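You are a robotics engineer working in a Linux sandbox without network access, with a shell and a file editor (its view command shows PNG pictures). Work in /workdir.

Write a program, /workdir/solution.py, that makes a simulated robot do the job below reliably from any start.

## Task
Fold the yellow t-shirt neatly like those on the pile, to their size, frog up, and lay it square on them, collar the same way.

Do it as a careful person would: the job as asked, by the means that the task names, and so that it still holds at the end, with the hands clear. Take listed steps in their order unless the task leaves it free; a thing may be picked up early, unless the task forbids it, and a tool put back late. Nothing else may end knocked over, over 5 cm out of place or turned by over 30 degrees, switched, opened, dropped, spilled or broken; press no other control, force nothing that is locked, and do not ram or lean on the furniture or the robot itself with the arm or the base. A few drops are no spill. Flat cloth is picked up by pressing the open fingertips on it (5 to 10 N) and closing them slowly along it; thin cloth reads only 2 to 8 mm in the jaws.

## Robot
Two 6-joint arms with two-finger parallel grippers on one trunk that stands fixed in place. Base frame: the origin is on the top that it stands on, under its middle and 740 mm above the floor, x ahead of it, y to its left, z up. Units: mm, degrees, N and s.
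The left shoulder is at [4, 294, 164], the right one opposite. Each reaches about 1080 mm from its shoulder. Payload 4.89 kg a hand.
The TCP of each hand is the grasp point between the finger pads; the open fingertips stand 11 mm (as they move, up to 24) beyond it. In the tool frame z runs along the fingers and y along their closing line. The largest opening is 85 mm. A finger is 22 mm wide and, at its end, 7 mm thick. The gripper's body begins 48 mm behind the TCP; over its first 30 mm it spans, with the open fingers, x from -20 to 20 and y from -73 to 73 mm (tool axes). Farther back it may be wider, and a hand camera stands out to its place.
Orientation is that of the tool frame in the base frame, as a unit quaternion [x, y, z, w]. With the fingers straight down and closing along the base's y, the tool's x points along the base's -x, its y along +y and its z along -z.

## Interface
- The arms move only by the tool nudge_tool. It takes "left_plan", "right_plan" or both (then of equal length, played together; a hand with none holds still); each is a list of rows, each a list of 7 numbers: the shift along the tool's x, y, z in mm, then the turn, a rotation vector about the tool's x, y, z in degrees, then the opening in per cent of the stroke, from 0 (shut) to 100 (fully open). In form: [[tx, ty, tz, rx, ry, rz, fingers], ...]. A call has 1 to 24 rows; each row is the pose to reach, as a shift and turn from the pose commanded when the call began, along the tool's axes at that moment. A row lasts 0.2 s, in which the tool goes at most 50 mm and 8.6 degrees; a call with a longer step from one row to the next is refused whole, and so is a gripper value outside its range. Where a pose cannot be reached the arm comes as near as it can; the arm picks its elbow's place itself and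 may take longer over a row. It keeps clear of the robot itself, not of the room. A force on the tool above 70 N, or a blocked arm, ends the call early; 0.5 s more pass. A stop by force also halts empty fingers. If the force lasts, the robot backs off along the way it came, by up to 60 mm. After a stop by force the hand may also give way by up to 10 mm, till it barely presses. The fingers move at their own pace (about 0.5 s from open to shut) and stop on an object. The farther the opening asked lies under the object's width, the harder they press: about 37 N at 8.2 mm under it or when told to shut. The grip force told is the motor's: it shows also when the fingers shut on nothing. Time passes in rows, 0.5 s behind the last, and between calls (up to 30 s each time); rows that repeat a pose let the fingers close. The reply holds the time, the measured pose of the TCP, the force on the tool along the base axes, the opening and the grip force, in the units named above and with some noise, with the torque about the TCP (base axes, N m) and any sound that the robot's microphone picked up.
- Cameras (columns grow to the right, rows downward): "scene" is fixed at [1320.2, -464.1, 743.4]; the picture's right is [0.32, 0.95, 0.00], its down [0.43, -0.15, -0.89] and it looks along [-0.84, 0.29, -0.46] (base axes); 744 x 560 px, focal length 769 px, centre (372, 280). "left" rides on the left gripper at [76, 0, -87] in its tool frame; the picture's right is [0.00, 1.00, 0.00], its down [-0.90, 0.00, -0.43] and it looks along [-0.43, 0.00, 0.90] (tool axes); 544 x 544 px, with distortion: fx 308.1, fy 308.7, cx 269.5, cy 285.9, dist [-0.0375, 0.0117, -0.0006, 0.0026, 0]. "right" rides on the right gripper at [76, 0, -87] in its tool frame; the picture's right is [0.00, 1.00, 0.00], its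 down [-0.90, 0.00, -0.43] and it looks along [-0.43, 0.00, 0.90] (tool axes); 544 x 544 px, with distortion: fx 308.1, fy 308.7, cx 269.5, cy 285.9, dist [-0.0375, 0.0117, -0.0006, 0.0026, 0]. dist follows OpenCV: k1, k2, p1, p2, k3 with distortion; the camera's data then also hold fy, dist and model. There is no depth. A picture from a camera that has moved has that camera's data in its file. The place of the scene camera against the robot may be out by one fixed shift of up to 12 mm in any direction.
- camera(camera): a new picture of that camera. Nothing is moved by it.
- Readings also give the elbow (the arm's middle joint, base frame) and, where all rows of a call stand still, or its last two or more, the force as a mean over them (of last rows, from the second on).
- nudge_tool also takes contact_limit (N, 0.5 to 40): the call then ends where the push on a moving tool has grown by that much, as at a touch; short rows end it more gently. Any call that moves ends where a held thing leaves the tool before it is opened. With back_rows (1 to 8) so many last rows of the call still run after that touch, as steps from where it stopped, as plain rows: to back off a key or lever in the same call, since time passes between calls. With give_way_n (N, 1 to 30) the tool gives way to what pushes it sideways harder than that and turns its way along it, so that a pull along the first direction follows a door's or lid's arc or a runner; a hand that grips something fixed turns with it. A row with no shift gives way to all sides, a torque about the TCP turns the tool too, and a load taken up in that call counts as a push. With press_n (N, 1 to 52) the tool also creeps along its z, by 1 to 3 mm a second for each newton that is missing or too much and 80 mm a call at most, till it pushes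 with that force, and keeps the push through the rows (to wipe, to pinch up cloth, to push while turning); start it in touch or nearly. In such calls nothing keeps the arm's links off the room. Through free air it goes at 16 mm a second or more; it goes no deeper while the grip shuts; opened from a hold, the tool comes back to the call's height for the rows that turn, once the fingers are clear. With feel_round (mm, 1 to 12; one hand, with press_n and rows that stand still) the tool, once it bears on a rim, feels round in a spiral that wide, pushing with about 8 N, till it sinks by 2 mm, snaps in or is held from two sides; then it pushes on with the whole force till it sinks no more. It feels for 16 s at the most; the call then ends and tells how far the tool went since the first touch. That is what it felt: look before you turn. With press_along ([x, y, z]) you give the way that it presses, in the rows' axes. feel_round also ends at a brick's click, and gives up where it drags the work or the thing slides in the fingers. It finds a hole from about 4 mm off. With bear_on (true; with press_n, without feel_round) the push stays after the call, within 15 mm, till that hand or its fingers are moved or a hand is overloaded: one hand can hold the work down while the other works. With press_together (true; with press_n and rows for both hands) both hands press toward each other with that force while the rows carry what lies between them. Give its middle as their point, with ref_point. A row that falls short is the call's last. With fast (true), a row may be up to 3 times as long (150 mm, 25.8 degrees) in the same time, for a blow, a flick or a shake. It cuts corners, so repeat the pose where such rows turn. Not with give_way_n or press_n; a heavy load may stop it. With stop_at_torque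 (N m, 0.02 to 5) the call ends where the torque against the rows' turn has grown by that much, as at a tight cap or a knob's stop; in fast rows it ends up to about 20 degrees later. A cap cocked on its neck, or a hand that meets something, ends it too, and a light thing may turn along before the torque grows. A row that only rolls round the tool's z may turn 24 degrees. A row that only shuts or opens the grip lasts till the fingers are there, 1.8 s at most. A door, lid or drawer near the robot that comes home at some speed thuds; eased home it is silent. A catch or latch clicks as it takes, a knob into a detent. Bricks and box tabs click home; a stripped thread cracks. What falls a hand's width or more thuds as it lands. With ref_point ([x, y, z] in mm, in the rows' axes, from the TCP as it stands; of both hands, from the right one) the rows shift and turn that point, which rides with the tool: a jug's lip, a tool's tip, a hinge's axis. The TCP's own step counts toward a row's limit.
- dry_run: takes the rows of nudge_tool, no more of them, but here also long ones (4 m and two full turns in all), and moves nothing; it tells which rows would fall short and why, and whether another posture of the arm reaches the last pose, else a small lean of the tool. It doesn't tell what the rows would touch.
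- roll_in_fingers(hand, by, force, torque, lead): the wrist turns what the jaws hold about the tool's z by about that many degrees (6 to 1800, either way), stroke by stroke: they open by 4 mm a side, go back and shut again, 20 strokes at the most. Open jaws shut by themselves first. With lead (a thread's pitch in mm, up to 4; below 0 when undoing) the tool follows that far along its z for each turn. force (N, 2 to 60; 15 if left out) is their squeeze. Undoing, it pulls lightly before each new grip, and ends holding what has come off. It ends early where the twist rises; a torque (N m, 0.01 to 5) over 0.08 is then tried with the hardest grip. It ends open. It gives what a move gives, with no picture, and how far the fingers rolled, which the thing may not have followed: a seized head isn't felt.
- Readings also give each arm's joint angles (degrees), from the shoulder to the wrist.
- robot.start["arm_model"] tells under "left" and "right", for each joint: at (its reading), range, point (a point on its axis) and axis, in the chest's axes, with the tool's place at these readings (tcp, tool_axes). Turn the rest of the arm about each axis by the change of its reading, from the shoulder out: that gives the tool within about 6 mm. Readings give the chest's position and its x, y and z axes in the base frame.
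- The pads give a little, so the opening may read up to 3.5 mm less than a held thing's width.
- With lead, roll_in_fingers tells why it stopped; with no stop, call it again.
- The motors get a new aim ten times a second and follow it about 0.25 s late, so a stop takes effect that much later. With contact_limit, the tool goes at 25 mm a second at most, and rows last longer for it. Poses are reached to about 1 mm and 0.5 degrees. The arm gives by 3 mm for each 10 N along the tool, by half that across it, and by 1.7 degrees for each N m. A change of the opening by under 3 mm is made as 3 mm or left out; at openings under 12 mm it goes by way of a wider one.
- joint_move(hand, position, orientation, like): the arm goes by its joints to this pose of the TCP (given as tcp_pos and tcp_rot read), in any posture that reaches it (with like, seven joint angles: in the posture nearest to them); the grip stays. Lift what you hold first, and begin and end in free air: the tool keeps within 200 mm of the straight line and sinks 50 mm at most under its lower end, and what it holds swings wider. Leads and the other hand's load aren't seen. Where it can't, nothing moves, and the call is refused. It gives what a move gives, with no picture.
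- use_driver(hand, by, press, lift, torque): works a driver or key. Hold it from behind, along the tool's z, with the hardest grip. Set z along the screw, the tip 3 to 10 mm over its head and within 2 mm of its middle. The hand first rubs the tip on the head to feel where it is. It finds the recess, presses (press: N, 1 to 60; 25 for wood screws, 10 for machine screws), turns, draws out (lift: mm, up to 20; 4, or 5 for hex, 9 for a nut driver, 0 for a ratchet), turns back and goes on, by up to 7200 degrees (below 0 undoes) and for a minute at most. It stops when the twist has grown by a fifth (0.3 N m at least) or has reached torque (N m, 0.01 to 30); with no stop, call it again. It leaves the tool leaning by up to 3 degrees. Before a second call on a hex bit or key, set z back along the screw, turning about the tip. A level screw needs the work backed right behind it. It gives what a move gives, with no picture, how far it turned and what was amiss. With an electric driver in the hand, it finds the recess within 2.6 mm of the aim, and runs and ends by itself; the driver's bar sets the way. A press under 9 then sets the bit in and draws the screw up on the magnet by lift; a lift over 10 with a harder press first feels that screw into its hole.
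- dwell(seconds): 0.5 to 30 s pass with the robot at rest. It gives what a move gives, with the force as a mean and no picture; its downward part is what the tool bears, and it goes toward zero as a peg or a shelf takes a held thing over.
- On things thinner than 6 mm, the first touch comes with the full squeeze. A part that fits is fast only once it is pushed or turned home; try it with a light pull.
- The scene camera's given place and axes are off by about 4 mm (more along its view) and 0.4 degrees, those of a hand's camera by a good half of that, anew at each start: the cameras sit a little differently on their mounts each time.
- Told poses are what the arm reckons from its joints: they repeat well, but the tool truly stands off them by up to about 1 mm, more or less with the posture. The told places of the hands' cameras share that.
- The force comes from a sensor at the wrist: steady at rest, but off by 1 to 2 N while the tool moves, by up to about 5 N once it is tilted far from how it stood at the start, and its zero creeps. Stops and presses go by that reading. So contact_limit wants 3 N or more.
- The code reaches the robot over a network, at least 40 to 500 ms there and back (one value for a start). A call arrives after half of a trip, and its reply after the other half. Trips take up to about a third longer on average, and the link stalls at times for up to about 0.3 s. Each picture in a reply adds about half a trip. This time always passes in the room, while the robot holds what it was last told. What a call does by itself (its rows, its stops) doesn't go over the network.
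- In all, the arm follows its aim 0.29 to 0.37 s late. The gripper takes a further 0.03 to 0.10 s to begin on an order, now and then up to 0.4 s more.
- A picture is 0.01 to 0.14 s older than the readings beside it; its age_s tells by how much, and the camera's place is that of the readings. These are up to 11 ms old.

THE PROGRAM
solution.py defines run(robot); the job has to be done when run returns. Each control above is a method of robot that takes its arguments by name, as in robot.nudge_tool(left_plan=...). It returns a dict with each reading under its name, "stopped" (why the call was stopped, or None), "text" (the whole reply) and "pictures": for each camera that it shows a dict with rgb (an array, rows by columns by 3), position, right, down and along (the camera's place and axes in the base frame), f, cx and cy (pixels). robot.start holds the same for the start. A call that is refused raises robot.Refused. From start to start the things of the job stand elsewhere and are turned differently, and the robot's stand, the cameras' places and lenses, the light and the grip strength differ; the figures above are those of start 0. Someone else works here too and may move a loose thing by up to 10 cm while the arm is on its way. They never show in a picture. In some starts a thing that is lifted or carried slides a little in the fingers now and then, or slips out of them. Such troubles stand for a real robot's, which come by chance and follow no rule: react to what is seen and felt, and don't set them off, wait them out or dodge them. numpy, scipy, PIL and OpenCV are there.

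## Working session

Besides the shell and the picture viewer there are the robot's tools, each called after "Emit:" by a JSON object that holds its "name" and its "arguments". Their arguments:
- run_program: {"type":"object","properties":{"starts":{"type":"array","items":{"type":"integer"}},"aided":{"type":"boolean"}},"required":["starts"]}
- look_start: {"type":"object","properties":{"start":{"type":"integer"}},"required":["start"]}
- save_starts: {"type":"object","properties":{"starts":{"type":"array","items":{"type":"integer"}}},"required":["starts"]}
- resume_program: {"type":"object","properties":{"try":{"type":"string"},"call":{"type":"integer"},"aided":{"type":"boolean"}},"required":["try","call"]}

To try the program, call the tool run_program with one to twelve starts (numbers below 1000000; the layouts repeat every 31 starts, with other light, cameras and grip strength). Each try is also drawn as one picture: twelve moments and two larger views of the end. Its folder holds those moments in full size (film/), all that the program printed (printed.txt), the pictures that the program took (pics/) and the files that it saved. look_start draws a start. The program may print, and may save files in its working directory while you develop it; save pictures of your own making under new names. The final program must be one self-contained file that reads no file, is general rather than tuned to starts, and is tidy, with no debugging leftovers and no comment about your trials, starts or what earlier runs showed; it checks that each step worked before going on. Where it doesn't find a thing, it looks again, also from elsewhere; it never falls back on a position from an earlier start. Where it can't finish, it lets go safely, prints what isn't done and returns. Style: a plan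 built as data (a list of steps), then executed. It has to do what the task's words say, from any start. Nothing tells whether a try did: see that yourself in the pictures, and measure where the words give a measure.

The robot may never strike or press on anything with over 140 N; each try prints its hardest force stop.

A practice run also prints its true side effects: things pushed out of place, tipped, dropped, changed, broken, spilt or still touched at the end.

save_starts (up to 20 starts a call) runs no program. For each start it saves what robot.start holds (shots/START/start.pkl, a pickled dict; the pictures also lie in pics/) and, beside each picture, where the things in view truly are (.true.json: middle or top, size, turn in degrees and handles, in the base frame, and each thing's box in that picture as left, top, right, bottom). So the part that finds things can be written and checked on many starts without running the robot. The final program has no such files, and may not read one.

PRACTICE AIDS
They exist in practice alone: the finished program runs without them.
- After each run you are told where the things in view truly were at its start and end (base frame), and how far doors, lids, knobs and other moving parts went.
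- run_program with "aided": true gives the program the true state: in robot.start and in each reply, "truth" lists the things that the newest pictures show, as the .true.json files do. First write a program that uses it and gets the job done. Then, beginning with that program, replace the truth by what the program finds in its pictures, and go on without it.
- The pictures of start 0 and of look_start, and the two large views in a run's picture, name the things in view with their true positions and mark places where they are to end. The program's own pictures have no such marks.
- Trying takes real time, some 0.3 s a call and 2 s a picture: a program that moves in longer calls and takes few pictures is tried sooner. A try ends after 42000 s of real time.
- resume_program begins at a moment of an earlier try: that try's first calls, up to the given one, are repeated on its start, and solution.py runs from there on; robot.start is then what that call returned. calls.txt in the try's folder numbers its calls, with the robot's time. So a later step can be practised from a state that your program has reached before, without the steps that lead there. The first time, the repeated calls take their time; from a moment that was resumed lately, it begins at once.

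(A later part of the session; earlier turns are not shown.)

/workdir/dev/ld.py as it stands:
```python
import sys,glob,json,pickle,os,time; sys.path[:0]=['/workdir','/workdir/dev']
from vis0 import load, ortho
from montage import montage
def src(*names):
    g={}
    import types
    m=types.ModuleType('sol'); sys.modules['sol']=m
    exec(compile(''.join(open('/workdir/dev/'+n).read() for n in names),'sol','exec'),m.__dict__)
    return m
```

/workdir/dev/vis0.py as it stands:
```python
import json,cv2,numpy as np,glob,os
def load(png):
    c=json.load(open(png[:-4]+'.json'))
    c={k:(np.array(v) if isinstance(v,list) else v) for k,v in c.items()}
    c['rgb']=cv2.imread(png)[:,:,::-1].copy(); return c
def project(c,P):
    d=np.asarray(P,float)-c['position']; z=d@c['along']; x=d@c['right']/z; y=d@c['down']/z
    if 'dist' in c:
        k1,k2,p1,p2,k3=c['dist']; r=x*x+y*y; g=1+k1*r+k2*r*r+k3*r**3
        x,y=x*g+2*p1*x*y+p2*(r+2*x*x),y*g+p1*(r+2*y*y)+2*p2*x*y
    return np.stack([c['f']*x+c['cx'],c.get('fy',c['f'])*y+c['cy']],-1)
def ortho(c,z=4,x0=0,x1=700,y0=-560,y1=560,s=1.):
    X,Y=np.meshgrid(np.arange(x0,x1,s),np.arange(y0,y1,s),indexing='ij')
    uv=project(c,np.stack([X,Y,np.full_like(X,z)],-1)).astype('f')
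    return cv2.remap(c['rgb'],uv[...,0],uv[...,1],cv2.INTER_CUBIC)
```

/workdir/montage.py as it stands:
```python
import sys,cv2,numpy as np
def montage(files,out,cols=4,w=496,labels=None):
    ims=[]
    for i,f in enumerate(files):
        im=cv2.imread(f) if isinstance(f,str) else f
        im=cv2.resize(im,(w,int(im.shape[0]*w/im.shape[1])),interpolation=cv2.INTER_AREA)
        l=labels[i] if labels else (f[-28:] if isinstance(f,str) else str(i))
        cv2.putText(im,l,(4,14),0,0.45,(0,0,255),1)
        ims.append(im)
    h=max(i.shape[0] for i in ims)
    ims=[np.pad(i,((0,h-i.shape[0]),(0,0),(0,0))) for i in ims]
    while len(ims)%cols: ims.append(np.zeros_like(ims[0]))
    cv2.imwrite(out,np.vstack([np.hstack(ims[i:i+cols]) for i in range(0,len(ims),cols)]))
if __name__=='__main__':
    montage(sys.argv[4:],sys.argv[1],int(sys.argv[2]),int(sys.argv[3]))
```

```bash
cd /workdir && cat dev/devwrap.py dev/rx.py dev/r3.py dev/r2.py; cat /tmp/t.py; cat dev/fake.py
```

```text
import time, json
np.set_printoptions(precision=1, suppress=True, linewidth=200)
def note(*a):
    with open('log.txt','a') as f: print(*a,file=f)
class Logged:
    def __init__(s,robot): s.r=robot; s.start=robot.start; s.Refused=robot.Refused; s.n=0; s.t=robot.start.get('t',0)
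    def nudge_tool(s,**kw):
        t0=time.time(); s.n+=1; o=s.r.nudge_tool(**kw)
        hs=[h for h in HANDS if h+'_plan' in kw]
        note(f"#{s.n} t={o['t']:.1f} (+{o['t']-s.t:.1f}) real={time.time()-t0:.0f} rows={len(kw[hs[0]+'_plan'])}",{k:v for k,v in kw.items() if not k.endswith('plan')} or '',o['stopped'] or '')
        s.t=o['t']
        for h in hs:
            ax=Rotation.from_quat(o[h+'_tcp_rot']).as_matrix(); y,l=yaw_and_lean(ax)
            note(f"      {h} tip {np.array(o[h+'_tcp_pos'])+TIP*ax[:,2]} yaw {y:.0f} lean {l} F {o[h+'_force']} w {o[h+'_gripper_width']} gf {o[h+'_finger_force']}")
        return o
    def dwell(s,**kw):
        s.n+=1; note(f'#{s.n} dwell'); return s.r.dwell(**kw)
    def camera(s,**kw):
        s.n+=1; o=s.r.camera(**kw)
        tr=[x for x in o.get('truth',[]) or [] if x['name']=='yellow t-shirt']
        note(f"#{s.n} pic {kw['camera']}",json.dumps({k:v for k,v in tr[0].items() if k in('own_corners','lies_open','neck','top_z')}) if tr else '')
        return o
def which(robot):
    k=np.r_[robot.start['left_tcp_pos'],robot.start['right_tcp_pos']]
    return min(KEYS,key=lambda n:np.abs(k-KEYS[n]).sum())
def attempt(job,f,*a):
    try: f(*a); ok=True
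    except Setback as e:
        note('setback',e); job.let_go(); ok=False
    job.look(); job.arms.picture('scene'); return ok
def finish(job,*a):
    try: job.lay_on_pile(*a)
    except Setback as e: note('setback',e); job.let_go()
    job.arms.travel({h:[w] for h,w in job.parking().items()})
    for c in (job.far,job.near,'scene'): job.arms.picture(c)
def run(robot):
    note('wall',time.time())
    job=Job(Logged(robot))
    job.survey(); job.look(); v=int(job.edge>680)
    for k in range(2):
        attempt(job,job.spread)
        if job.lies_flat(): break
    for sign in (1,-1):
        note('STEP side',sign)
        attempt(job,job.fold_side,sign,35.*(sign>0)); job.overhang(sign)
    note('STEP half'); attempt(job,job.fold_half)
    note('STEP pile'); finish(job,v)
    note('wall',time.time())
def attempt(job,f,*a):
    try: f(*a); ok=True
    except Setback as e:
        note('setback',e); job.let_go(); ok=False
    job.look(); return ok
def run(robot):
    n=which(robot); note('start',n,time.time())
    job=Job(Logged(robot)); job.variant=[0,1,3,5,6,10,15,18,21,22,26,27].index(n)
    note('variant',job.variant)
    try:
        job.survey(); job.look()
        for k in range(7):
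            attempt(job,job.spread)
            if job.lies_flat() or (job.moves[-1]=='shoulders' and job.moves.count('shoulders')>1 and job.body): break
        else:
            print('not flat',job.moves); return
        print(job.moves)
        for sign in (1,-1):
            note('STEP side',sign)
            attempt(job,job.fold_side,sign) or attempt(job,job.fold_side,sign); job.overhang(sign)
        note('STEP half'); attempt(job,job.fold_half) or attempt(job,job.fold_half)
        note('STEP pile')
        try: job.lay_on_pile()
        except Setback as e: note('setback',e); job.let_go()
        job.arms.travel({h:[w] for h,w in job.parking().items()})
        for c in ('left','right','scene'): job.arms.picture(c)
    except (Setback,robot.Refused) as e:
        note('END',repr(e)); print('END',repr(e))
    note('wall',time.time())
import sys; sys.path.insert(0,'/workdir/dev')
from fake import *
np.set_printoptions(precision=0,suppress=True,linewidth=250)
S=src("core.py","vision.py","handle.py","job.py")
out=[]
S.note=lambda *a: out.append(' '.join(map(str,a)))
def play(self,plan,**o):
    rows,room,c=plan
    if room<0: out.append('ROOM %.0f %s %s'%(room,o,{h:r[-1,:3] for h,r in rows.items()}))
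    self.send(rows,**o)
S.Arms.play=play
oa=S.assign
def assign(*a):
    t=time.time(); r=oa(*a); out.append('r%.0f(%.1fs)'%(r[0],time.time()-t)); return r
S.assign=assign
class V:
    eye=np.array([425,0,600.]); 
    def placed(s,p,h): return p
for n,(p,sh,edge) in layouts().items():
    if p is None or (len(sys.argv)>1 and str(n) not in sys.argv[1:]): continue
    out.clear(); f=Fake(n); j=S.Job(f); t0=time.time(); j.variant=n; j.view=V(); j.view.water=j.view.frog=0; j.shows=lambda c: False
    j.arms.move({h:[S.eye_over((400,240*S.SIDE[h]),560)] for h in S.HANDS})
    j.pile=S.Box(np.array(p[:2],float),p[2],210,176,42); j.side=np.sign(p[1]); j.edge=edge
    def park(name): j.arms.travel({h:[w] for h,w in j.parking().items()}); out.append('| '+name)
    pf=j.place_for; last=[]
    def place(*a):
        r=pf(*a); last[:]=r[0],S.heading(r[1]); return r
    j.place_for=place
    full=lambda b: S.paint(S.shirt_points(b,np.r_[S.SHIRT,S.SHIRT[::-1]*[1,-1]]))
    park('one'); j.shirt=S.paint(np.array(sh['corners'])[:,:2]); rim=S.outline(j.shirt)
    j.lay_by_one(rim[np.linalg.norm(rim-sh['own_corners'][3][:2],axis=1).argmin()])
    park('ends'); b=S.Box(last[0],last[1],0,0); j.shirt=S.paint(b.point(np.array([-195,-100,215,-100]),np.array([0,80,0,-80])))
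    j.lay_by_ends(S.farthest_pair(j.shirt)); park('hem')
    def at_end(rows=None):
        a,b=[j.arms.pose[h].tip[:2] for h in S.HANDS]; return (a+b)/2, S.across(S.unit(a-b))
    b=S.Box(last[0],last[1],330,302)
    for k in range(3):
        j.shirt=full(b); j.shows=lambda c,u=(k==0 and n%2==1),k=k: (u if c==1 else (not u and k==0)); j.view.water=1
        j.lay_by_hem([b.point(-b.length/2,151),b.point(-b.length/2,-151)]); m,t=at_end()
        t=t*np.sign(t@(np.array([400,-j.side*80])-m)); b=S.Box(m+t*215,S.heading(t),428,302); park('hem')
        if abs(S.wrap(b.angle-j.folding_heading()))<45: break
    out.append('SIDES %s %.0f'%(b.middle,b.angle))
    j.body=b; j.shirt=full(b); j.fold_side(1,35.); park(''); j.fold_side(-1,35.); park('half')
    j.shirt=S.paint(S.Box(b.middle,b.angle,420,180).corners()); j.fold_half(); park('pile')
    j.shirt=S.paint(S.Box(b.point(105.),b.angle,212,180).corners())
    try: j.lay_on_pile(n%3)
    except S.Setback as e: out.append(str(e))
    print(n,np.array(p),edge,'t=%.0f'%(f.o['t']),' '.join(o for o in out if not o.startswith(('span','strip','packet','take','face','place'))))
import sys; sys.path.insert(0,'/workdir/dev')
from ld import *
import numpy as np, cv2
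from scipy.spatial.transform import Rotation as Rot
class Refused(Exception): pass
class Fake:
    Refused=Refused
    def __init__(s,n):
        s.start=pickle.load(open(f'/workdir/shots/{n}/start.pkl','rb')); s.o=dict(s.start); s.o['t']=0.; s.o['stopped']=None; s.trace=[]
    def nudge_tool(s,**kw):
        o=dict(s.o)
        for h in ('left','right'):
            if h+'_plan' not in kw: continue
            P=np.array(kw[h+'_plan']); assert 1<=len(P)<=24
            Q=np.r_[np.zeros((1,6)),P[:,:6]]
            d=np.linalg.norm(np.diff(Q[:,:3],axis=0),axis=1); R=Rot.from_rotvec(Q[:,3:],degrees=True); a=np.degrees((R[:-1].inv()*R[1:]).magnitude())
            if d.max()>50 or a.max()>8.6: raise Refused(f'step {d.max():.1f} {a.max():.1f}')
            R0=Rot.from_quat(o[h+'_tcp_rot'])
            o[h+'_tcp_pos']=list(np.array(o[h+'_tcp_pos'])+R0.apply(P[-1,:3])); o[h+'_tcp_rot']=list((R0*R[-1]).as_quat())
            o[h+'_gripper_width']=max(3.,P[-1,6]*.85); n=len(P)
        o['t']+=0.2*n+0.7; s.o=o; return o
    def camera(s,camera): return {'pictures':{camera:None}}
def layouts():
    L={}
    known={0:(307,285,214),1:(163,-189,1),21:(286,-324,-31),22:(323,-313,-31),24:(254,-268,8),6:(284,313,202)}
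    for n in range(31):
        T=[t for g in glob.glob(f'/workdir/shots/{n}/pics/*.true.json') for t in json.load(open(g))['things']]
        p=[t for t in T if t['name'].startswith('folded')]; sh=[t for t in T if t['name']=='yellow t-shirt']
        p=(*p[0]['centre'][:2],p[0]['yaw']+90) if p else known.get(n)
        B=n in (1,2,12,15,16,17,21,22,24,29,30)
        edge=700 if B or n in(27,28) else 550 if n==26 else 600 if n in(5,7,20) else 645
        L[n]=(p,sh[0] if sh else None,edge)
    return L
if __name__=='__main__':
    for n,(p,s,e) in layouts().items(): print(n,p,s and s['centre'],e)
```

```bash
cd /workdir && ./mk.sh core.py vision.py handle.py job.py devwrap.py rx.py r3.py && python3 -c "import solution" && sed -n 1,30p runs/008_start3/calls.txt | cut -c1-120; sed -n 18,28p runs/008_start27/calls.txt | cut -c1-120
```

```text
1 2.1 s nudge_tool
2 2.3 s camera
3 2.7 s camera
4 4.2 s nudge_tool
5 4.5 s camera
6 4.9 s camera
7 9.2 s nudge_tool
8 15.7 s nudge_tool
9 20.4 s nudge_tool
10 24.7 s nudge_tool
11 28.7 s nudge_tool
12 28.9 s camera
13 29.3 s camera
14 34.2 s nudge_tool
15 37.0 s nudge_tool
16 40.4 s nudge_tool
17 42.4 s nudge_tool
18 46.6 s nudge_tool
19 50.1 s nudge_tool
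20 50.5 s camera
21 50.9 s camera
22 57.6 s nudge_tool
23 64.2 s nudge_tool
24 68.9 s nudge_tool
25 73.3 s nudge_tool
26 78.5 s nudge_tool
27 78.7 s camera
28 79.2 s camera
29 86.6 s nudge_tool
30 93.2 s nudge_tool
18 50.5 s nudge_tool
19 54.0 s nudge_tool
20 54.5 s camera
21 55.2 s camera
22 57.2 s nudge_tool
23 57.7 s camera
24 58.4 s camera
25 65.5 s nudge_tool
26 72.3 s nudge_tool
27 78.0 s nudge_tool
28 83.3 s nudge_tool
```

Emit:
{"name": "resume_program", "arguments": {"try": "008_start3", "call": 21, "aided": true}}

```text
start 3: the program crashed; ended at 60 s after 9 calls; force stops 0; side effects: none; picture: runs/009_start3/film.png
truly, at the start (base frame, mm): yellow t-shirt middle [345.0, -120.0, 26.0], its own corners (two of the hem, then the upper outer ends) [[327.0, -114.0, 1.0], [363.0, -171.0, 1.0], [387.0, -206.0, 5.0], [276.0, -49.0, 1.0]], the middle of its top edge [350.0, -235.0, 1.0], 24% lying open; folded yellow t-shirt middle [342.0, 301.0, 31.0], turned 70.0 degrees; empty portion cup middle [534.0, -584.0, 15.0], turned 90.0 degrees; folded yellow t-shirt middle [348.0, 306.0, 10.0], turned 68.0 degrees
truly, at the end (base frame, mm): yellow t-shirt middle [503.0, 10.0, 7.0], its own corners (two of the hem, then the upper outer ends) [[327.0, -128.0, 3.0], [354.0, 170.0, 2.0], [574.0, 214.0, 8.0], [603.0, -185.0, 19.0]], the middle of its top edge [474.0, 12.0, 27.0], 62% lying open
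Traceback (most recent call last):
  File "solution.py", line 973, in run
    job.survey(); job.look(); v=int(job.edge>680)
                  ~~~~~~~~^^
  File "solution.py", line 699, in look
    poses = self.parking()
  File "solution.py", line 676, in parking
    x, y = self.pile.middle
           ^^^^^^^^^^^^^^^^
AttributeError: 'NoneType' object has no attribute 'middle'
```

Emit:
{"name": "resume_program", "arguments": {"try": "008_start27", "call": 21, "aided": true}}

```text
start 27: the program ran to its end; ended at 185 s after 45 calls; force stops 0; side effects: none; picture: runs/010_start27/film.png
truly, at the start (base frame, mm): yellow t-shirt middle [417.0, -71.0, 26.0], its own corners (two of the hem, then the upper outer ends) [[401.0, -59.0, 1.0], [418.0, -124.0, 1.0], [429.0, -165.0, 5.0], [374.0, 19.0, 1.0]], the middle of its top edge [385.0, -181.0, 1.0], 24% lying open; folded yellow t-shirt middle [417.0, 209.0, 31.0], turned 77.0 degrees; folded yellow t-shirt middle [421.0, 219.0, 10.0], turned 74.0 degrees; empty portion cup middle [584.0, -584.0, 15.0], turned 90.0 degrees; empty portion cup middle [640.0, -610.0, 15.0], turned 90.0 degrees; empty portion cup middle [500.0, -616.0, 15.0], turned 90.0 degrees; sprinkle dish middle [370.0, -620.0, 23.0], turned 90.0 degrees; empty baking case middle [538.0, -706.0, 15.0], turned 90.0 degrees; empty baking case middle [630.0, -720.0, 15.0], turned 90.0 degrees
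truly, at the end (base frame, mm): yellow t-shirt middle [421.0, 189.0, 48.0], its own corners (two of the hem, then the upper outer ends) [[388.0, 129.0, 2.0], [397.0, 310.0, 24.0], [421.0, 283.0, 60.0], [374.0, 210.0, 53.0]], the middle of its top edge [296.0, 203.0, 43.0], 38% lying open; folded yellow t-shirt middle [417.0, 209.0, 31.0], turned 77.0 degrees; folded yellow t-shirt middle [421.0, 219.0, 10.0], turned 74.0 degrees
```

```bash
cd /workdir; cat runs/009_start3/log.txt | cut -c1-200; echo; grep -v '^      ' runs/010_start27/log.txt | cut -c1-260; ls -la --time-style=full-iso runs/009_start3 runs/010_start27; cat dev/seq.py dev/body.py dev/zoom.py
```

```text
wall 1798441194.563936
#1 t=53.4 (+2.5) real=7 rows=2  
      left tip [451.5 241.  437.9] yaw 0 lean [12.  -0.3] F [0.0, 0.2, -0.5] w 85.0 gf 0.1
      right tip [ 452.2 -239.9  437.6] yaw 0 lean [12.1 -0.1] F [0.3, 0.1, -0.1] w 84.6 gf 0.1
#2 pic left {"top_z": 36.0, "own_corners": [[327.0, -128.0, 3.0], [354.0, 170.0, 2.0], [574.0, 214.0, 8.0], [603.0, -185.0, 19.0]], "lies_open": 0.62, "neck": [474.0, 12.0, 27.0]}
#3 pic right {"top_z": 36.0, "own_corners": [[327.0, -128.0, 3.0], [354.0, 170.0, 2.0], [574.0, 214.0, 8.0], [603.0, -185.0, 19.0]], "lies_open": 0.62, "neck": [474.0, 12.0, 27.0]}
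#4 t=56.8 (+3.4) real=10 rows=3  
      left tip [370.9 299.  437.8] yaw 0 lean [12.  -0.3] F [0.2, -0.2, -0.5] w 85.0 gf 0.1
      right tip [ 371.2 -299.7  438.1] yaw 0 lean [12.  -0.1] F [0.4, 0.0, 0.0] w 84.6 gf 0.0
#5 pic left {"top_z": 36.0, "own_corners": [[327.0, -128.0, 3.0], [354.0, 170.0, 2.0], [574.0, 214.0, 8.0], [603.0, -185.0, 19.0]], "lies_open": 0.62, "neck": [474.0, 12.0, 27.0]}
#6 pic right {"top_z": 36.0, "own_corners": [[327.0, -128.0, 3.0], [354.0, 170.0, 2.0], [574.0, 214.0, 8.0], [603.0, -185.0, 19.0]], "lies_open": 0.62, "neck": [474.0, 12.0, 27.0]}
#7 t=59.6 (+2.8) real=7 rows=5  
      left tip [522.  179.8 437.3] yaw 0 lean [12.1 -0.3] F [0.0, -0.1, -0.3] w 85.0 gf 0.0
      right tip [ 520.7 -179.5  437.6] yaw 0 lean [12.1  0. ] F [0.4, -0.1, -0.1] w 84.6 gf 0.0
#8 pic left {"top_z": 36.0, "own_corners": [[327.0, -128.0, 3.0], [354.0, 170.0, 2.0], [574.0, 214.0, 8.0], [603.0, -185.0, 19.0]], "lies_open": 0.62, "neck": [474.0, 12.0, 27.0]}
#9 pic right {"top_z": 36.0, "own_corners": [[327.0, -128.0, 3.0], [354.0, 170.0, 2.0], [574.0, 214.0, 8.0], [603.0, -185.0, 19.0]], "lies_open": 0.62, "neck": [474.0, 12.0, 27.0]}

wall 1798442189.011087
#1 t=57.1 (+1.9) real=4 rows=2  
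#2 pic left {"top_z": 39.0, "own_corners": [[369.0, -218.0, 2.0], [399.0, 72.0, 2.0], [610.0, 63.0, 10.0], [636.0, -281.0, 33.0]], "lies_open": 0.57, "neck": [524.0, -82.0, 24.0]}
#3 pic right {"top_z": 39.0, "own_corners": [[369.0, -218.0, 2.0], [399.0, 72.0, 2.0], [610.0, 63.0, 10.0], [636.0, -281.0, 33.0]], "lies_open": 0.57, "neck": [524.0, -82.0, 24.0]}
pile Box(middle=array([416.3, 206.1]), angle=164.95659434520485, length=np.float64(208.77320863833745), width=np.float64(180.97952929259054), height=42.0) edge 689.0
#4 t=60.6 (+3.5) real=5 rows=4  
#5 pic left {"top_z": 39.0, "own_corners": [[369.0, -218.0, 2.0], [399.0, 72.0, 2.0], [610.0, 63.0, 10.0], [636.0, -281.0, 33.0]], "lies_open": 0.57, "neck": [524.0, -82.0, 24.0]}
#6 pic right {"top_z": 39.0, "own_corners": [[369.0, -218.0, 2.0], [399.0, 72.0, 2.0], [610.0, 63.0, 10.0], [636.0, -281.0, 33.0]], "lies_open": 0.57, "neck": [524.0, -82.0, 24.0]}
body Box(middle=array([508.2, -77.5]), angle=np.float64(-5.600615768073785), length=np.float64(274.30528039443084), width=np.float64(311.73807162349726), height=0.0) off 9 hem (array([398.,  82.]), array([ 366., -214.])) ends (array([ 634., -302.]), array([398
MOVE hem
face up False
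place [ 410. -110.] -10.0
place [ 400. -150.] 90.0
place [410. -10.] -90.0
take 1 room 13 {'left': (array([408.3,  69.8]), -50), 'right': (array([ 379.7, -202.3]), 40)}
#7 t=67.3 (+6.7) real=25 rows=13  
#8 t=74.2 (+6.9) real=250 rows=4 {'press_n': 7.0} 
#9 t=78.8 (+4.6) real=142 rows=17  
#10 t=83.3 (+4.5) real=103 rows=16  
#11 t=87.0 (+3.7) real=12 rows=13  
#12 pic left {"top_z": 24.0, "own_corners": [[184.0, -229.0, 2.0], [232.0, 62.0, 2.0], [540.0, 30.0, 1.0], [494.0, -357.0, 10.0]], "lies_open": 0.92, "neck": [624.0, -143.0, 2.0]}
#13 pic right {"top_z": 24.0, "own_corners": [[184.0, -229.0, 2.0], [232.0, 62.0, 2.0], [540.0, 30.0, 1.0], [494.0, -357.0, 10.0]], "lies_open": 0.92, "neck": [624.0, -143.0, 2.0]}
#14 pic scene {"top_z": 24.0, "own_corners": [[184.0, -229.0, 2.0], [232.0, 62.0, 2.0], [540.0, 30.0, 1.0], [494.0, -357.0, 10.0]], "lies_open": 0.92, "neck": [624.0, -143.0, 2.0]}
flat? Box(middle=array([ 420.8, -109.4]), angle=np.float64(-9.448236525827001), length=np.float64(429.9756552056158), width=np.float64(312.21830711575774), height=0.0) off 3.6 sleeves -234.82840300137318 209.06105497128365
STEP side 1
take 1 room 14 {'left': (array([246.5,  47.7]), -54), 'right': (array([549.7,  55.7]), 81)}
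#15 t=93.4 (+6.4) real=21 rows=14  
#16 t=100.1 (+6.7) real=208 rows=4 {'press_n': 7.0} 
#17 t=104.3 (+4.2) real=105 rows=15  
#18 t=107.9 (+3.6) real=15 rows=12  
#19 pic left {"top_z": 33.0, "own_corners": [[184.0, -230.0, 2.0], [226.0, 18.0, 21.0], [521.0, -71.0, 17.0], [494.0, -357.0, 10.0]], "lies_open": 0.75, "neck": [622.0, -140.0, 2.0]}
#20 pic right {"top_z": 33.0, "own_corners": [[184.0, -230.0, 2.0], [226.0, 18.0, 21.0], [521.0, -71.0, 17.0], [494.0, -357.0, 10.0]], "lies_open": 0.75, "neck": [622.0, -140.0, 2.0]}
#21 pic scene {"top_z": 33.0, "own_corners": [[184.0, -230.0, 2.0], [226.0, 18.0, 21.0], [521.0, -71.0, 17.0], [494.0, -357.0, 10.0]], "lies_open": 0.75, "neck": [622.0, -140.0, 2.0]}
profile 1 [11.  19.6 20.6 15.  14.   9.7  8.3  7.3  2.4]
STEP side -1
take 1 room 29 {'right': (array([ 197.9, -211.2]), 36), 'left': (array([ 491.6, -340.4]), -70)}
#22 t=115.8 (+7.9) real=41 rows=18  
#23 t=122.4 (+6.6) real=206 rows=4 {'press_n': 7.0} 
#24 t=126.5 (+4.1) real=123 rows=15  
#25 t=130.1 (+3.6) real=21 rows=12  
#26 pic left {"top_z": 48.0, "own_corners": [[197.0, -165.0, 14.0], [224.0, 17.0, 20.0], [519.0, -53.0, 17.0], [532.0, -94.0, 48.0]], "lies_open": 0.52, "neck": [618.0, -144.0, 2.0]}
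#27 pic right {"top_z": 48.0, "own_corners": [[197.0, -165.0, 14.0], [224.0, 17.0, 20.0], [519.0, -53.0, 17.0], [532.0, -94.0, 48.0]], "lies_open": 0.52, "neck": [618.0, -144.0, 2.0]}
#28 pic scene {"top_z": 48.0, "own_corners": [[197.0, -165.0, 14.0], [224.0, 17.0, 20.0], [519.0, -53.0, 17.0], [532.0, -94.0, 48.0]], "lies_open": 0.52, "neck": [618.0, -144.0, 2.0]}
profile -1 [ -4.8 -21.9 -11.3  -7.   -6.4  -7.7  -7.3  -7.   -8.6]
STEP half
take 1 room 10 {'left': (array([240.6,  -2. ]), -54), 'right': (array([ 216. , -139.4]), 36)}
#29 t=136.9 (+6.8) real=29 rows=14  
#30 t=143.5 (+6.6) real=214 rows=4 {'press_n': 7.0} 
#31 t=148.5 (+5.0) real=141 rows=19  
#32 t=152.1 (+3.6) real=17 rows=11  
#33 pic left {"top_z": 63.0, "own_corners": [[572.0, -227.0, 41.0], [608.0, -50.0, 35.0], [514.0, -51.0, 12.0], [539.0, -104.0, 28.0]], "lies_open": 0.27, "neck": [613.0, -141.0, 2.0]}
#34 pic right {"top_z": 63.0, "own_corners": [[572.0, -227.0, 41.0], [608.0, -50.0, 35.0], [514.0, -51.0, 12.0], [539.0, -104.0, 28.0]], "lies_open": 0.27, "neck": [613.0, -141.0, 2.0]}
#35 pic scene {"top_z": 63.0, "own_corners": [[572.0, -227.0, 41.0], [608.0, -50.0, 35.0], [514.0, -51.0, 12.0], [539.0, -104.0, 28.0]], "lies_open": 0.27, "neck": [613.0, -141.0, 2.0]}
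STEP pile
packet -14.863363164712762 (np.float64(117.00780971916083), np.float64(-86.19167658355038)) 218.66309466703763
take 1 room 14 {'left': (array([435.2,  -5.4]), 36), 'right': (array([ 405.8, -182.1]), 126)}
#36 t=160.5 (+8.4) real=24 rows=20  
#37 t=163.0 (+2.5) real=76 rows=4 {'press_n': 7.0} 
#38 t=167.1 (+4.1) real=128 rows=14  
#39 pic scene {"top_z": 306.0, "own_corners": [[629.0, -266.0, 110.0], [636.0, -29.0, 102.0], [588.0, -49.0, 167.0], [581.0, -134.0, 137.0]], "lies_open": 0.12, "neck": [550.0, -154.0, 83.0]}
#40 t=173.0 (+5.9) real=135 rows=19  
#41 t=177.8 (+4.8) real=140 rows=18  
#42 t=182.3 (+4.5) real=14 rows=16  
#43 pic left {"top_z": 77.0, "own_corners": [[388.0, 129.0, 2.0], [397.0, 310.0, 24.0], [421.0, 283.0, 60.0], [374.0, 210.0, 53.0]], "lies_open": 0.38, "neck": [296.0, 203.0, 43.0]}
#44 pic right {"top_z": 77.0, "own_corners": [[388.0, 129.0, 2.0], [397.0, 310.0, 24.0], [421.0, 283.0, 60.0], [374.0, 210.0, 53.0]], "lies_open": 0.38, "neck": [296.0, 203.0, 43.0]}
#45 pic scene {"top_z": 77.0, "own_corners": [[388.0, 129.0, 2.0], [397.0, 310.0, 24.0], [421.0, 283.0, 60.0], [374.0, 210.0, 53.0]], "lies_open": 0.38, "neck": [296.0, 203.0, 43.0]}
wall 1798444464.2096689
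runs/009_start3:
total 1160
drwxr-xr-x  4 agent agent    4096 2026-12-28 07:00:55.492098667 +0000 .
drwxr-xr-x 45 agent agent    4096 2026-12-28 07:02:26.796102004 +0000 ..
-rw-r--r--  1 agent agent     558 1970-01-01 00:00:00.000000000 +0000 calls.txt
drwxr-xr-x  2 agent agent    4096 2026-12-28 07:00:55.484098667 +0000 film
-rw-r--r--  1 agent agent 1109987 1970-01-01 00:00:00.000000000 +0000 film.png
-rw-r--r--  1 agent agent    1766 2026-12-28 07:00:32.252097818 +0000 log.txt
drwxr-xr-x  2 agent agent    4096 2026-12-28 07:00:32.241311854 +0000 pics
-rw-r--r--  1 agent agent     596 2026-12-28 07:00:32.340097821 +0000 printed.txt
-rw-r--r--  1 agent agent   48228 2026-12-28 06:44:37.932062938 +0000 solution.py

runs/010_start27:
total 1308
drwxr-xr-x  4 agent agent    4096 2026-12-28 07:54:57.764217169 +0000 .
drwxr-xr-x 45 agent agent    4096 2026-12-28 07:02:26.796102004 +0000 ..
-rw-r--r--  1 agent agent    1289 1970-01-01 00:00:00.000000000 +0000 calls.txt
drwxr-xr-x  2 agent agent    4096 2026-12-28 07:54:57.740217168 +0000 film
-rw-r--r--  1 agent agent 1253511 1970-01-01 00:00:00.000000000 +0000 film.png
-rw-r--r--  1 agent agent   10970 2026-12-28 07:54:24.209682944 +0000 log.txt
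drwxr-xr-x  2 agent agent    4096 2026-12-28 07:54:24.188835095 +0000 pics
-rw-r--r--  1 agent agent       0 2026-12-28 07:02:27.352102024 +0000 printed.txt
-rw-r--r--  1 agent agent   48228 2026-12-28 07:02:26.804506276 +0000 solution.py
# seq.py cols runs... : ortho views of the shirt camera at every look, with the move that followed
import sys,re; sys.path.insert(0,'/workdir/dev')
from ld import *
import numpy as np, cv2
def looks(d):
    out=[]
    for g in sorted(glob.glob(d+'/pics/*.png')):
        if 'scene' in g or '/000_' in g: continue
        c=json.load(open(g[:-4]+'.json'))
        if c['position'][2]>580: out.append(g)
    return out
def marks(d):
    m={}; n=0
    for l in open(d+'/log.txt'):
        r=re.match(r'#(\d+) pic',l)
        if r: n=int(r[1]); m[n]=dict(t='',g=[])
        elif l.startswith(('MOVE','STEP')): m[n]['t']+=' '+l[5:].strip()
        elif l.startswith('setback') and n: m[n]['t']+=' !'
        elif l.startswith('take'): m[n]['g']+=[(float(a),float(b),float(c)) for a,b,c in re.findall(r'array\(\[ *(-?[\d.]+) *, *(-?[\d.]+) *\]\), (-?\d+)',l)]
    return [m[k] for k in sorted(m)]
def allpics(d): return [g for g in sorted(glob.glob(d+'/pics/*.png')) if '/000_' not in g]
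if __name__=='__main__':
    cols=int(sys.argv[1]); ims=[];lab=[]
    for d in sys.argv[2:]:
        d,*r=d.split(':'); L=looks(d); M=dict(zip(allpics(d),marks(d)))
        if r: L=L[int(r[0]):int(r[1]) if len(r)>1 else None]
        for g in L:
            c=load(g); y0=-460 if c['position'][1]<0 else -300
            im=ortho(c,x0=70,x1=690,y0=y0,y1=y0+760,s=2)[:,:,::-1].copy(); k=M.get(g,dict(t='',g=[]))
            for x,y,yaw in k['g']:
                h=19.5*np.array([-np.sin(np.radians(yaw)),np.cos(np.radians(yaw))]); P=lambda q:(int((q[1]-y0)/2),int((q[0]-70)/2))
                cv2.line(im,P([x,y]-h),P([x,y]+h),(255,0,0),2)
            ims.append(im); lab.append(d.split('start')[1]+'/'+os.path.basename(g)[:3]+k['t'])
        while len(ims)%cols: ims.append(np.zeros_like(ims[0])); lab.append('')
    montage(ims,'/workdir/view/a.png',cols,min(380,1960//cols),lab)
# body.py cols run:pic ... : ortho in the shirt's own frame
import sys; sys.path.insert(0,'/workdir/dev')
from ld import *
from vis0 import project
import numpy as np, cv2
S=src('core.py','vision.py')
def framed(g,b=None,along=(-245,245),aside=270,s=1.,z=4.):
    c=load(g)
    if b is None:
        v=S.TopView(c,4.); b=[x for x in (S.find_body(m)[0] for m in S.pieces(v.cloth,30000)) if x]
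        b=b[0] if b else None
    if b is None: return np.zeros((100,100,3),'u1'),None
    A,B=np.meshgrid(np.arange(along[1],along[0],-s),np.arange(aside,-aside,-s),indexing='ij')
    P=b.point(A,B); uv=project(c,np.dstack([P,np.full_like(A,z)])).astype('f')
    return cv2.remap(c['rgb'],uv[...,0],uv[...,1],cv2.INTER_CUBIC)[:,:,::-1].copy(),b
if __name__=='__main__':
    ims=[];lab=[]
    for a in sys.argv[2:]:
        d,n=a.split(':'); g=glob.glob(f'runs/{d}/pics/{int(n):03d}_*.png')[0]
        ims.append(framed(g)[0]); lab.append(a)
    montage(ims,'view/a.png',int(sys.argv[1]),min(540,1960//int(sys.argv[1])),lab)
# zoom.py cols files... : ortho at 1 mm/px round the shirt
import sys; sys.path.insert(0,'/workdir/dev')
from ld import *
import numpy as np, cv2
cols=int(sys.argv[1]); ims=[];lab=[]
for g in sys.argv[2:]:
    g,*c=g.split(':'); x,y=map(float,c[:2]) if c else (420,0); h=float(c[2]) if len(c)>2 else 300
    ims.append(ortho(load(g),x0=x-h,x1=x+h,y0=y-h,y1=y+h,s=h/300)[:,:,::-1].copy()); lab.append(g[5:].replace('pics/',''))
montage(ims,'/workdir/view/a.png',cols,min(600,1900//cols),lab)
```

View /workdir/runs/010_start27/film.png

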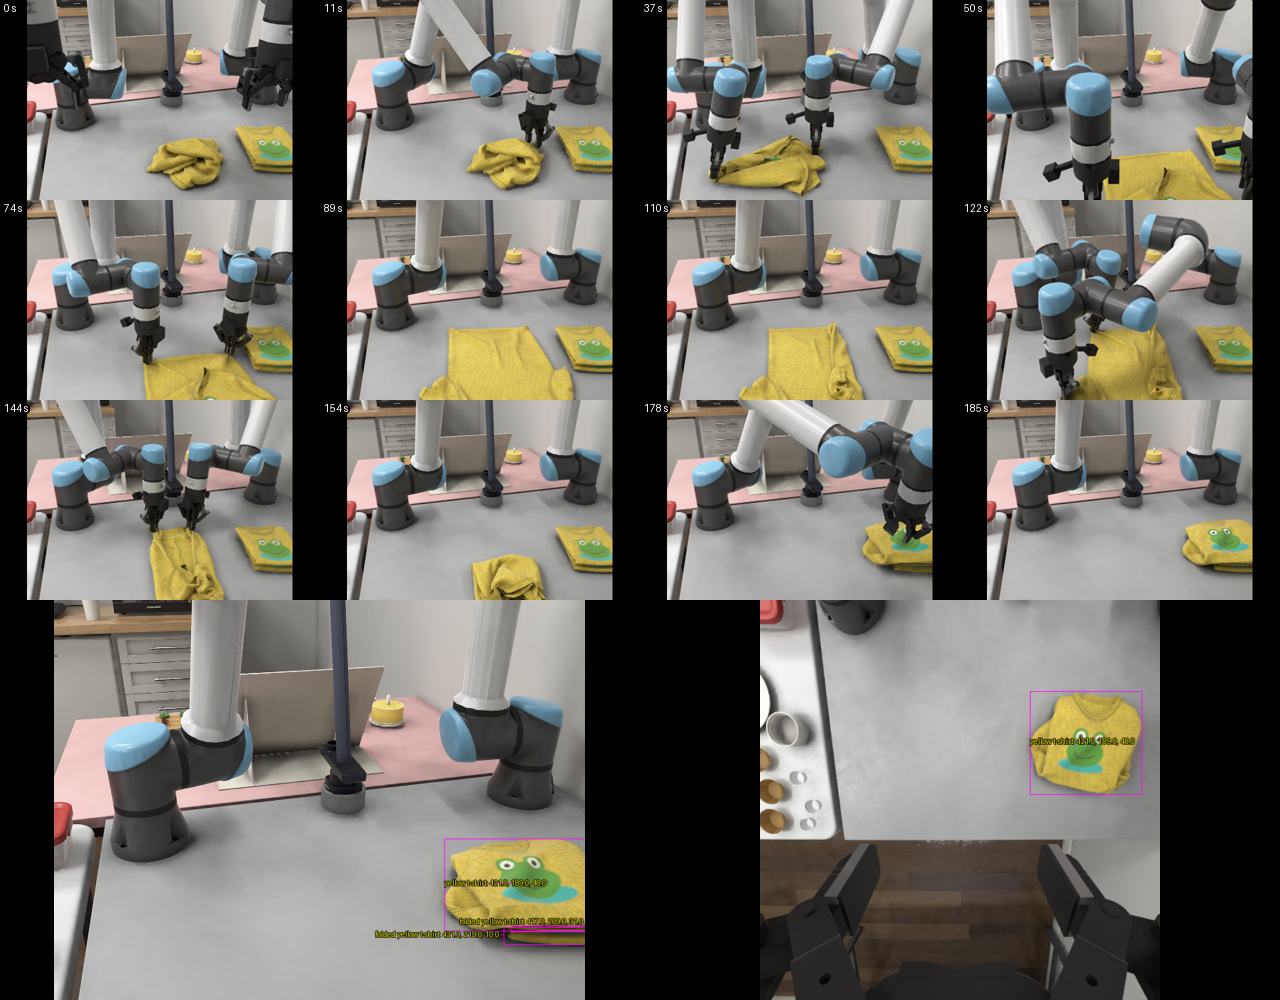

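```bash
cd /workdir && ls runs/010_start27/pics | tr '\n' ' '; ls runs/009_start3/pics | tr '\n' ' '; python3 dev/seq.py 6 runs/010_start27; python3 - <<'E'
import sys; sys.path.insert(0,'/workdir/dev')
from ld import *
import cv2,glob
L=sorted(glob.glob('runs/010_start27/pics/*.png'))
print(L)
E
```

```text
029_right.json 029_right.png 032_left.json 032_left.png 033_right.json 033_right.png 035_left.json 035_left.png 036_right.json 036_right.png 045_left.json 045_left.png 046_right.json 046_right.png 047_scene.json 047_scene.png 054_left.json 054_left.png 055_right.json 055_right.png 056_scene.json 056_scene.png 064_left.json 064_left.png 065_right.json 065_right.png 066_scene.json 066_scene.png 073_left.json 073_left.png 074_right.json 074_right.png 075_scene.json 075_scene.png 080_scene.json 080_scene.png 085_left.json 085_left.png 086_right.json 086_right.png 087_scene.json 087_scene.png 028_right.json 028_right.png 031_left.json 031_left.png 032_right.json 032_right.png 034_left.json 034_left.png 035_right.json 035_right.png 038_left.json 038_left.png 039_right.json 039_right.png ['runs/010_start27/pics/029_right.png', 'runs/010_start27/pics/032_left.png', 'runs/010_start27/pics/033_right.png', 'runs/010_start27/pics/035_left.png', 'runs/010_start27/pics/036_right.png', 'runs/010_start27/pics/045_left.png', 'runs/010_start27/pics/046_right.png', 'runs/010_start27/pics/047_scene.png', 'runs/010_start27/pics/054_left.png', 'runs/010_start27/pics/055_right.png', 'runs/010_start27/pics/056_scene.png', 'runs/010_start27/pics/064_left.png', 'runs/010_start27/pics/065_right.png', 'runs/010_start27/pics/066_scene.png', 'runs/010_start27/pics/073_left.png', 'runs/010_start27/pics/074_right.png', 'runs/010_start27/pics/075_scene.png', 'runs/010_start27/pics/080_scene.png', 'runs/010_start27/pics/085_left.png',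 'runs/010_start27/pics/086_right.png', 'runs/010_start27/pics/087_scene.png']
```

View /workdir/view/a.png

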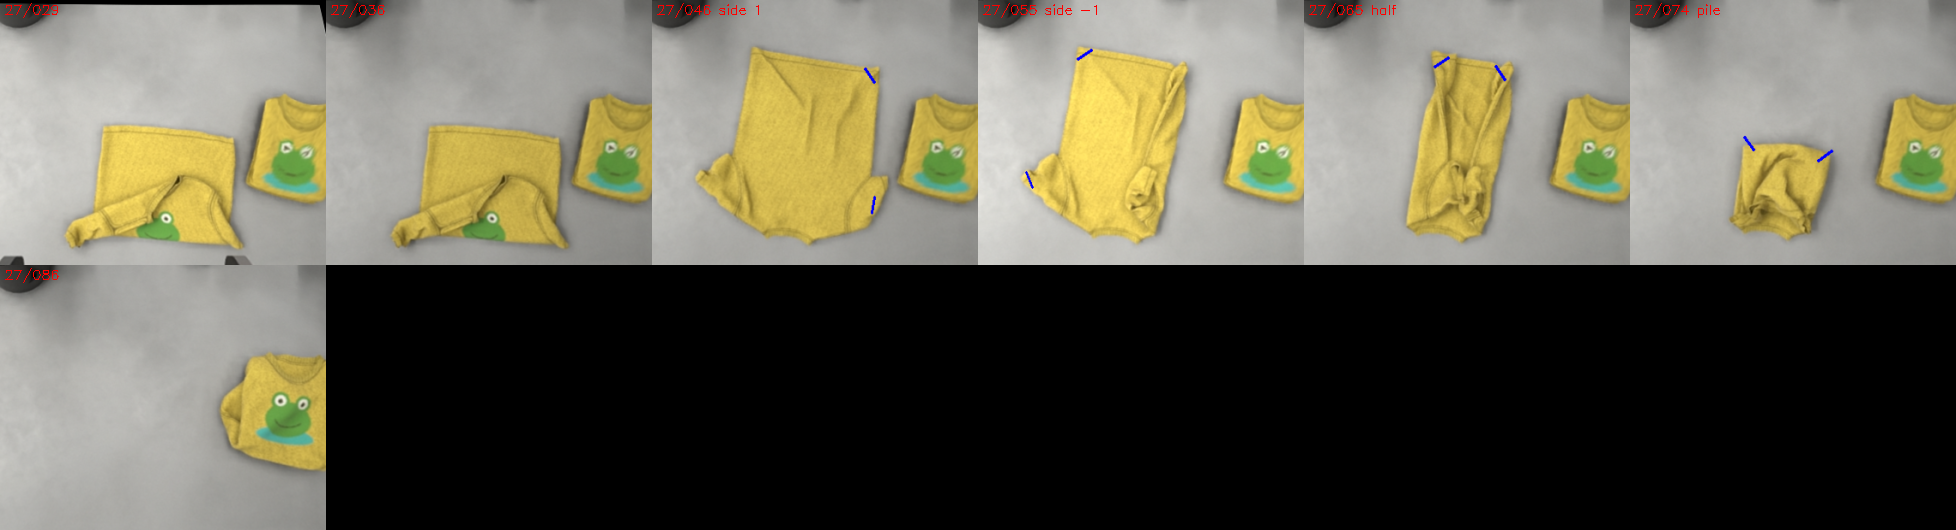

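```bash
cd /workdir && P=runs/010_start27/pics; python3 dev/zoom.py 3 $P/046_right.png:420:-110:260 $P/055_right.png:420:-110:260 $P/065_right.png:420:-110:260 $P/074_right.png:520:-110:170 $P/085_left.png:420:200:170 $P/086_right.png:420:200:170; grep -A2 -E '^#(15|16|17|22|23|24|29|30|31|36|37|38|40|41) ' runs/010_start27/log.txt | cut -c1-150
```

```text
#15 t=93.4 (+6.4) real=21 rows=14  
      left tip [245.6  48.9  10.3] yaw -54 lean [-14.5  20.3] F [0.4, 0.7, -0.3] w 31.9 gf 0.0
      right tip [551.8  56.1  11.4] yaw 80 lean [ 5.  29.4] F [0.3, -0.7, 0.1] w 31.6 gf 0.1
#16 t=100.1 (+6.7) real=208 rows=4 {'press_n': 7.0} 
      left tip [247.3  46.5   5.7] yaw -54 lean [-14.6  20.4] F [-1.7, 2.9, 14.8] w 2.8 gf 41.6
      right tip [550.8  52.1   6.5] yaw 80 lean [ 5.  29.5] F [-0.6, -1.7, 8.9] w 3.1 gf 7.6
#17 t=104.3 (+4.2) real=105 rows=15  
      left tip [231.4 -32.9  91. ] yaw -55 lean [ -8.9 -18. ] F [0.3, 1.2, 0.4] w 23.9 gf 0.0
      right tip [ 518.3 -128.7   84.7] yaw 80 lean [ -9.2 -18.3] F [-0.3, -0.2, -1.3] w 23.9 gf 0.1
--
#22 t=115.8 (+7.9) real=41 rows=18  
      left tip [ 489.5 -339.4    4.3] yaw -70 lean [ 0.1 -0.1] F [-0.3, 0.4, 0.2] w 31.6 gf 0.1
      right tip [ 199.9 -209.9    6.9] yaw 35 lean [12.   8.7] F [0.0, 0.2, -0.7] w 31.6 gf 0.0
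#23 t=122.4 (+6.6) real=206 rows=4 {'press_n': 7.0} 
      left tip [ 490.2 -339.9    2.6] yaw -70 lean [-0.1 -0.1] F [-0.9, 1.3, 7.4] w 4.0 gf 15.0
      right tip [ 199.8 -209.9    4.2] yaw 35 lean [11.7  8.4] F [0.0, -0.1, 7.2] w 4.0 gf 16.0
#24 t=126.5 (+4.1) real=123 rows=15  
      left tip [532.9 -91.1  88.5] yaw -70 lean [ 9.2 17.8] F [-0.6, -0.2, -0.8] w 23.9 gf 0.0
      right tip [ 214.4 -108.2   87.4] yaw 36 lean [ 8.9 17.6] F [0.6, 0.9, -1.4] w 23.9 gf 0.1
--
#29 t=136.9 (+6.8) real=29 rows=14  
      left tip [239.6  -0.5   9.2] yaw -54 lean [-2.7  3.8] F [0.0, 0.5, 0.7] w 31.9 gf 0.0
      right tip [ 217.2 -138.6    6.7] yaw 36 lean [-0.1 -0. ] F [-0.4, -0.4, 0.3] w 32.5 gf 0.3
#30 t=143.5 (+6.6) real=214 rows=4 {'press_n': 7.0} 
      left tip [240.6  -1.5   4.6] yaw -54 lean [-3.1  3.9] F [0.1, 1.0, 6.5] w 4.7 gf 10.0
      right tip [ 218.4 -137.8    4.6] yaw 36 lean [-0.5 -0.5] F [0.2, 0.1, 7.5] w 4.7 gf 7.2
#31 t=148.5 (+5.0) real=141 rows=19  
      left tip [616.4 -70.6  93.3] yaw -55 lean [18.3 -8.9] F [-0.1, -0.5, 0.5] w 24.5 gf 0.0
      right tip [ 595.6 -198.3   99.2] yaw 35 lean [ 17.8 -18.1] F [-0.6, 0.8, -1.9] w 23.6 gf 0.1
--
#36 t=160.5 (+8.4) real=24 rows=20  
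      left tip [434.1  -3.8  17.6] yaw 35 lean [-14.4  20.3] F [0.0, 0.7, -0.4] w 51.5 gf 0.0
      right tip [ 408.  -180.7   17.7] yaw 125 lean [-20.5 -14.4] F [-0.2, 0.1, 0.9] w 51.5 gf 0.1
#37 t=163.0 (+2.5) real=76 rows=4 {'press_n': 7.0} 
      left tip [436.1  -7.    4.1] yaw 35 lean [-14.6  20.6] F [0.2, 0.0, 7.2] w 1.9 gf 42.5
      right tip [ 410.3 -178.7    6. ] yaw 126 lean [-20.8 -14.8] F [0.0, -0.1, 7.9] w 2.8 gf 41.9
#38 t=167.1 (+4.1) real=128 rows=14  
      left tip [582.7 -29.7 293.9] yaw 35 lean [ 0.3 -0. ] F [-0.3, -1.3, -0.4] w 1.9 gf 41.9
      right tip [ 551.5 -208.7  294. ] yaw 125 lean [-0.4 -0.2] F [0.3, 1.2, -1.1] w 2.5 gf 41.3
--
#40 t=173.0 (+5.9) real=135 rows=19  
      left tip [362.2 316.9 245.2] yaw 28 lean [11.2 -1.6] F [-0.6, -1.0, 0.1] w 1.9 gf 41.7
      right tip [310.9 144.9 244.7] yaw 118 lean [10.7 -1.8] F [0.3, 1.8, -0.8] w 2.5 gf 42.1
#41 t=177.8 (+4.8) real=140 rows=18  
      left tip [568.3 254.  141.2] yaw 28 lean [18.  -9.2] F [-0.2, -0.1, 0.1] w 30.1 gf 0.0
      right tip [517.9  82.6 141.1] yaw 118 lean [17.7 -9.4] F [-0.8, -0.2, -0.9] w 30.4 gf 0.1
```

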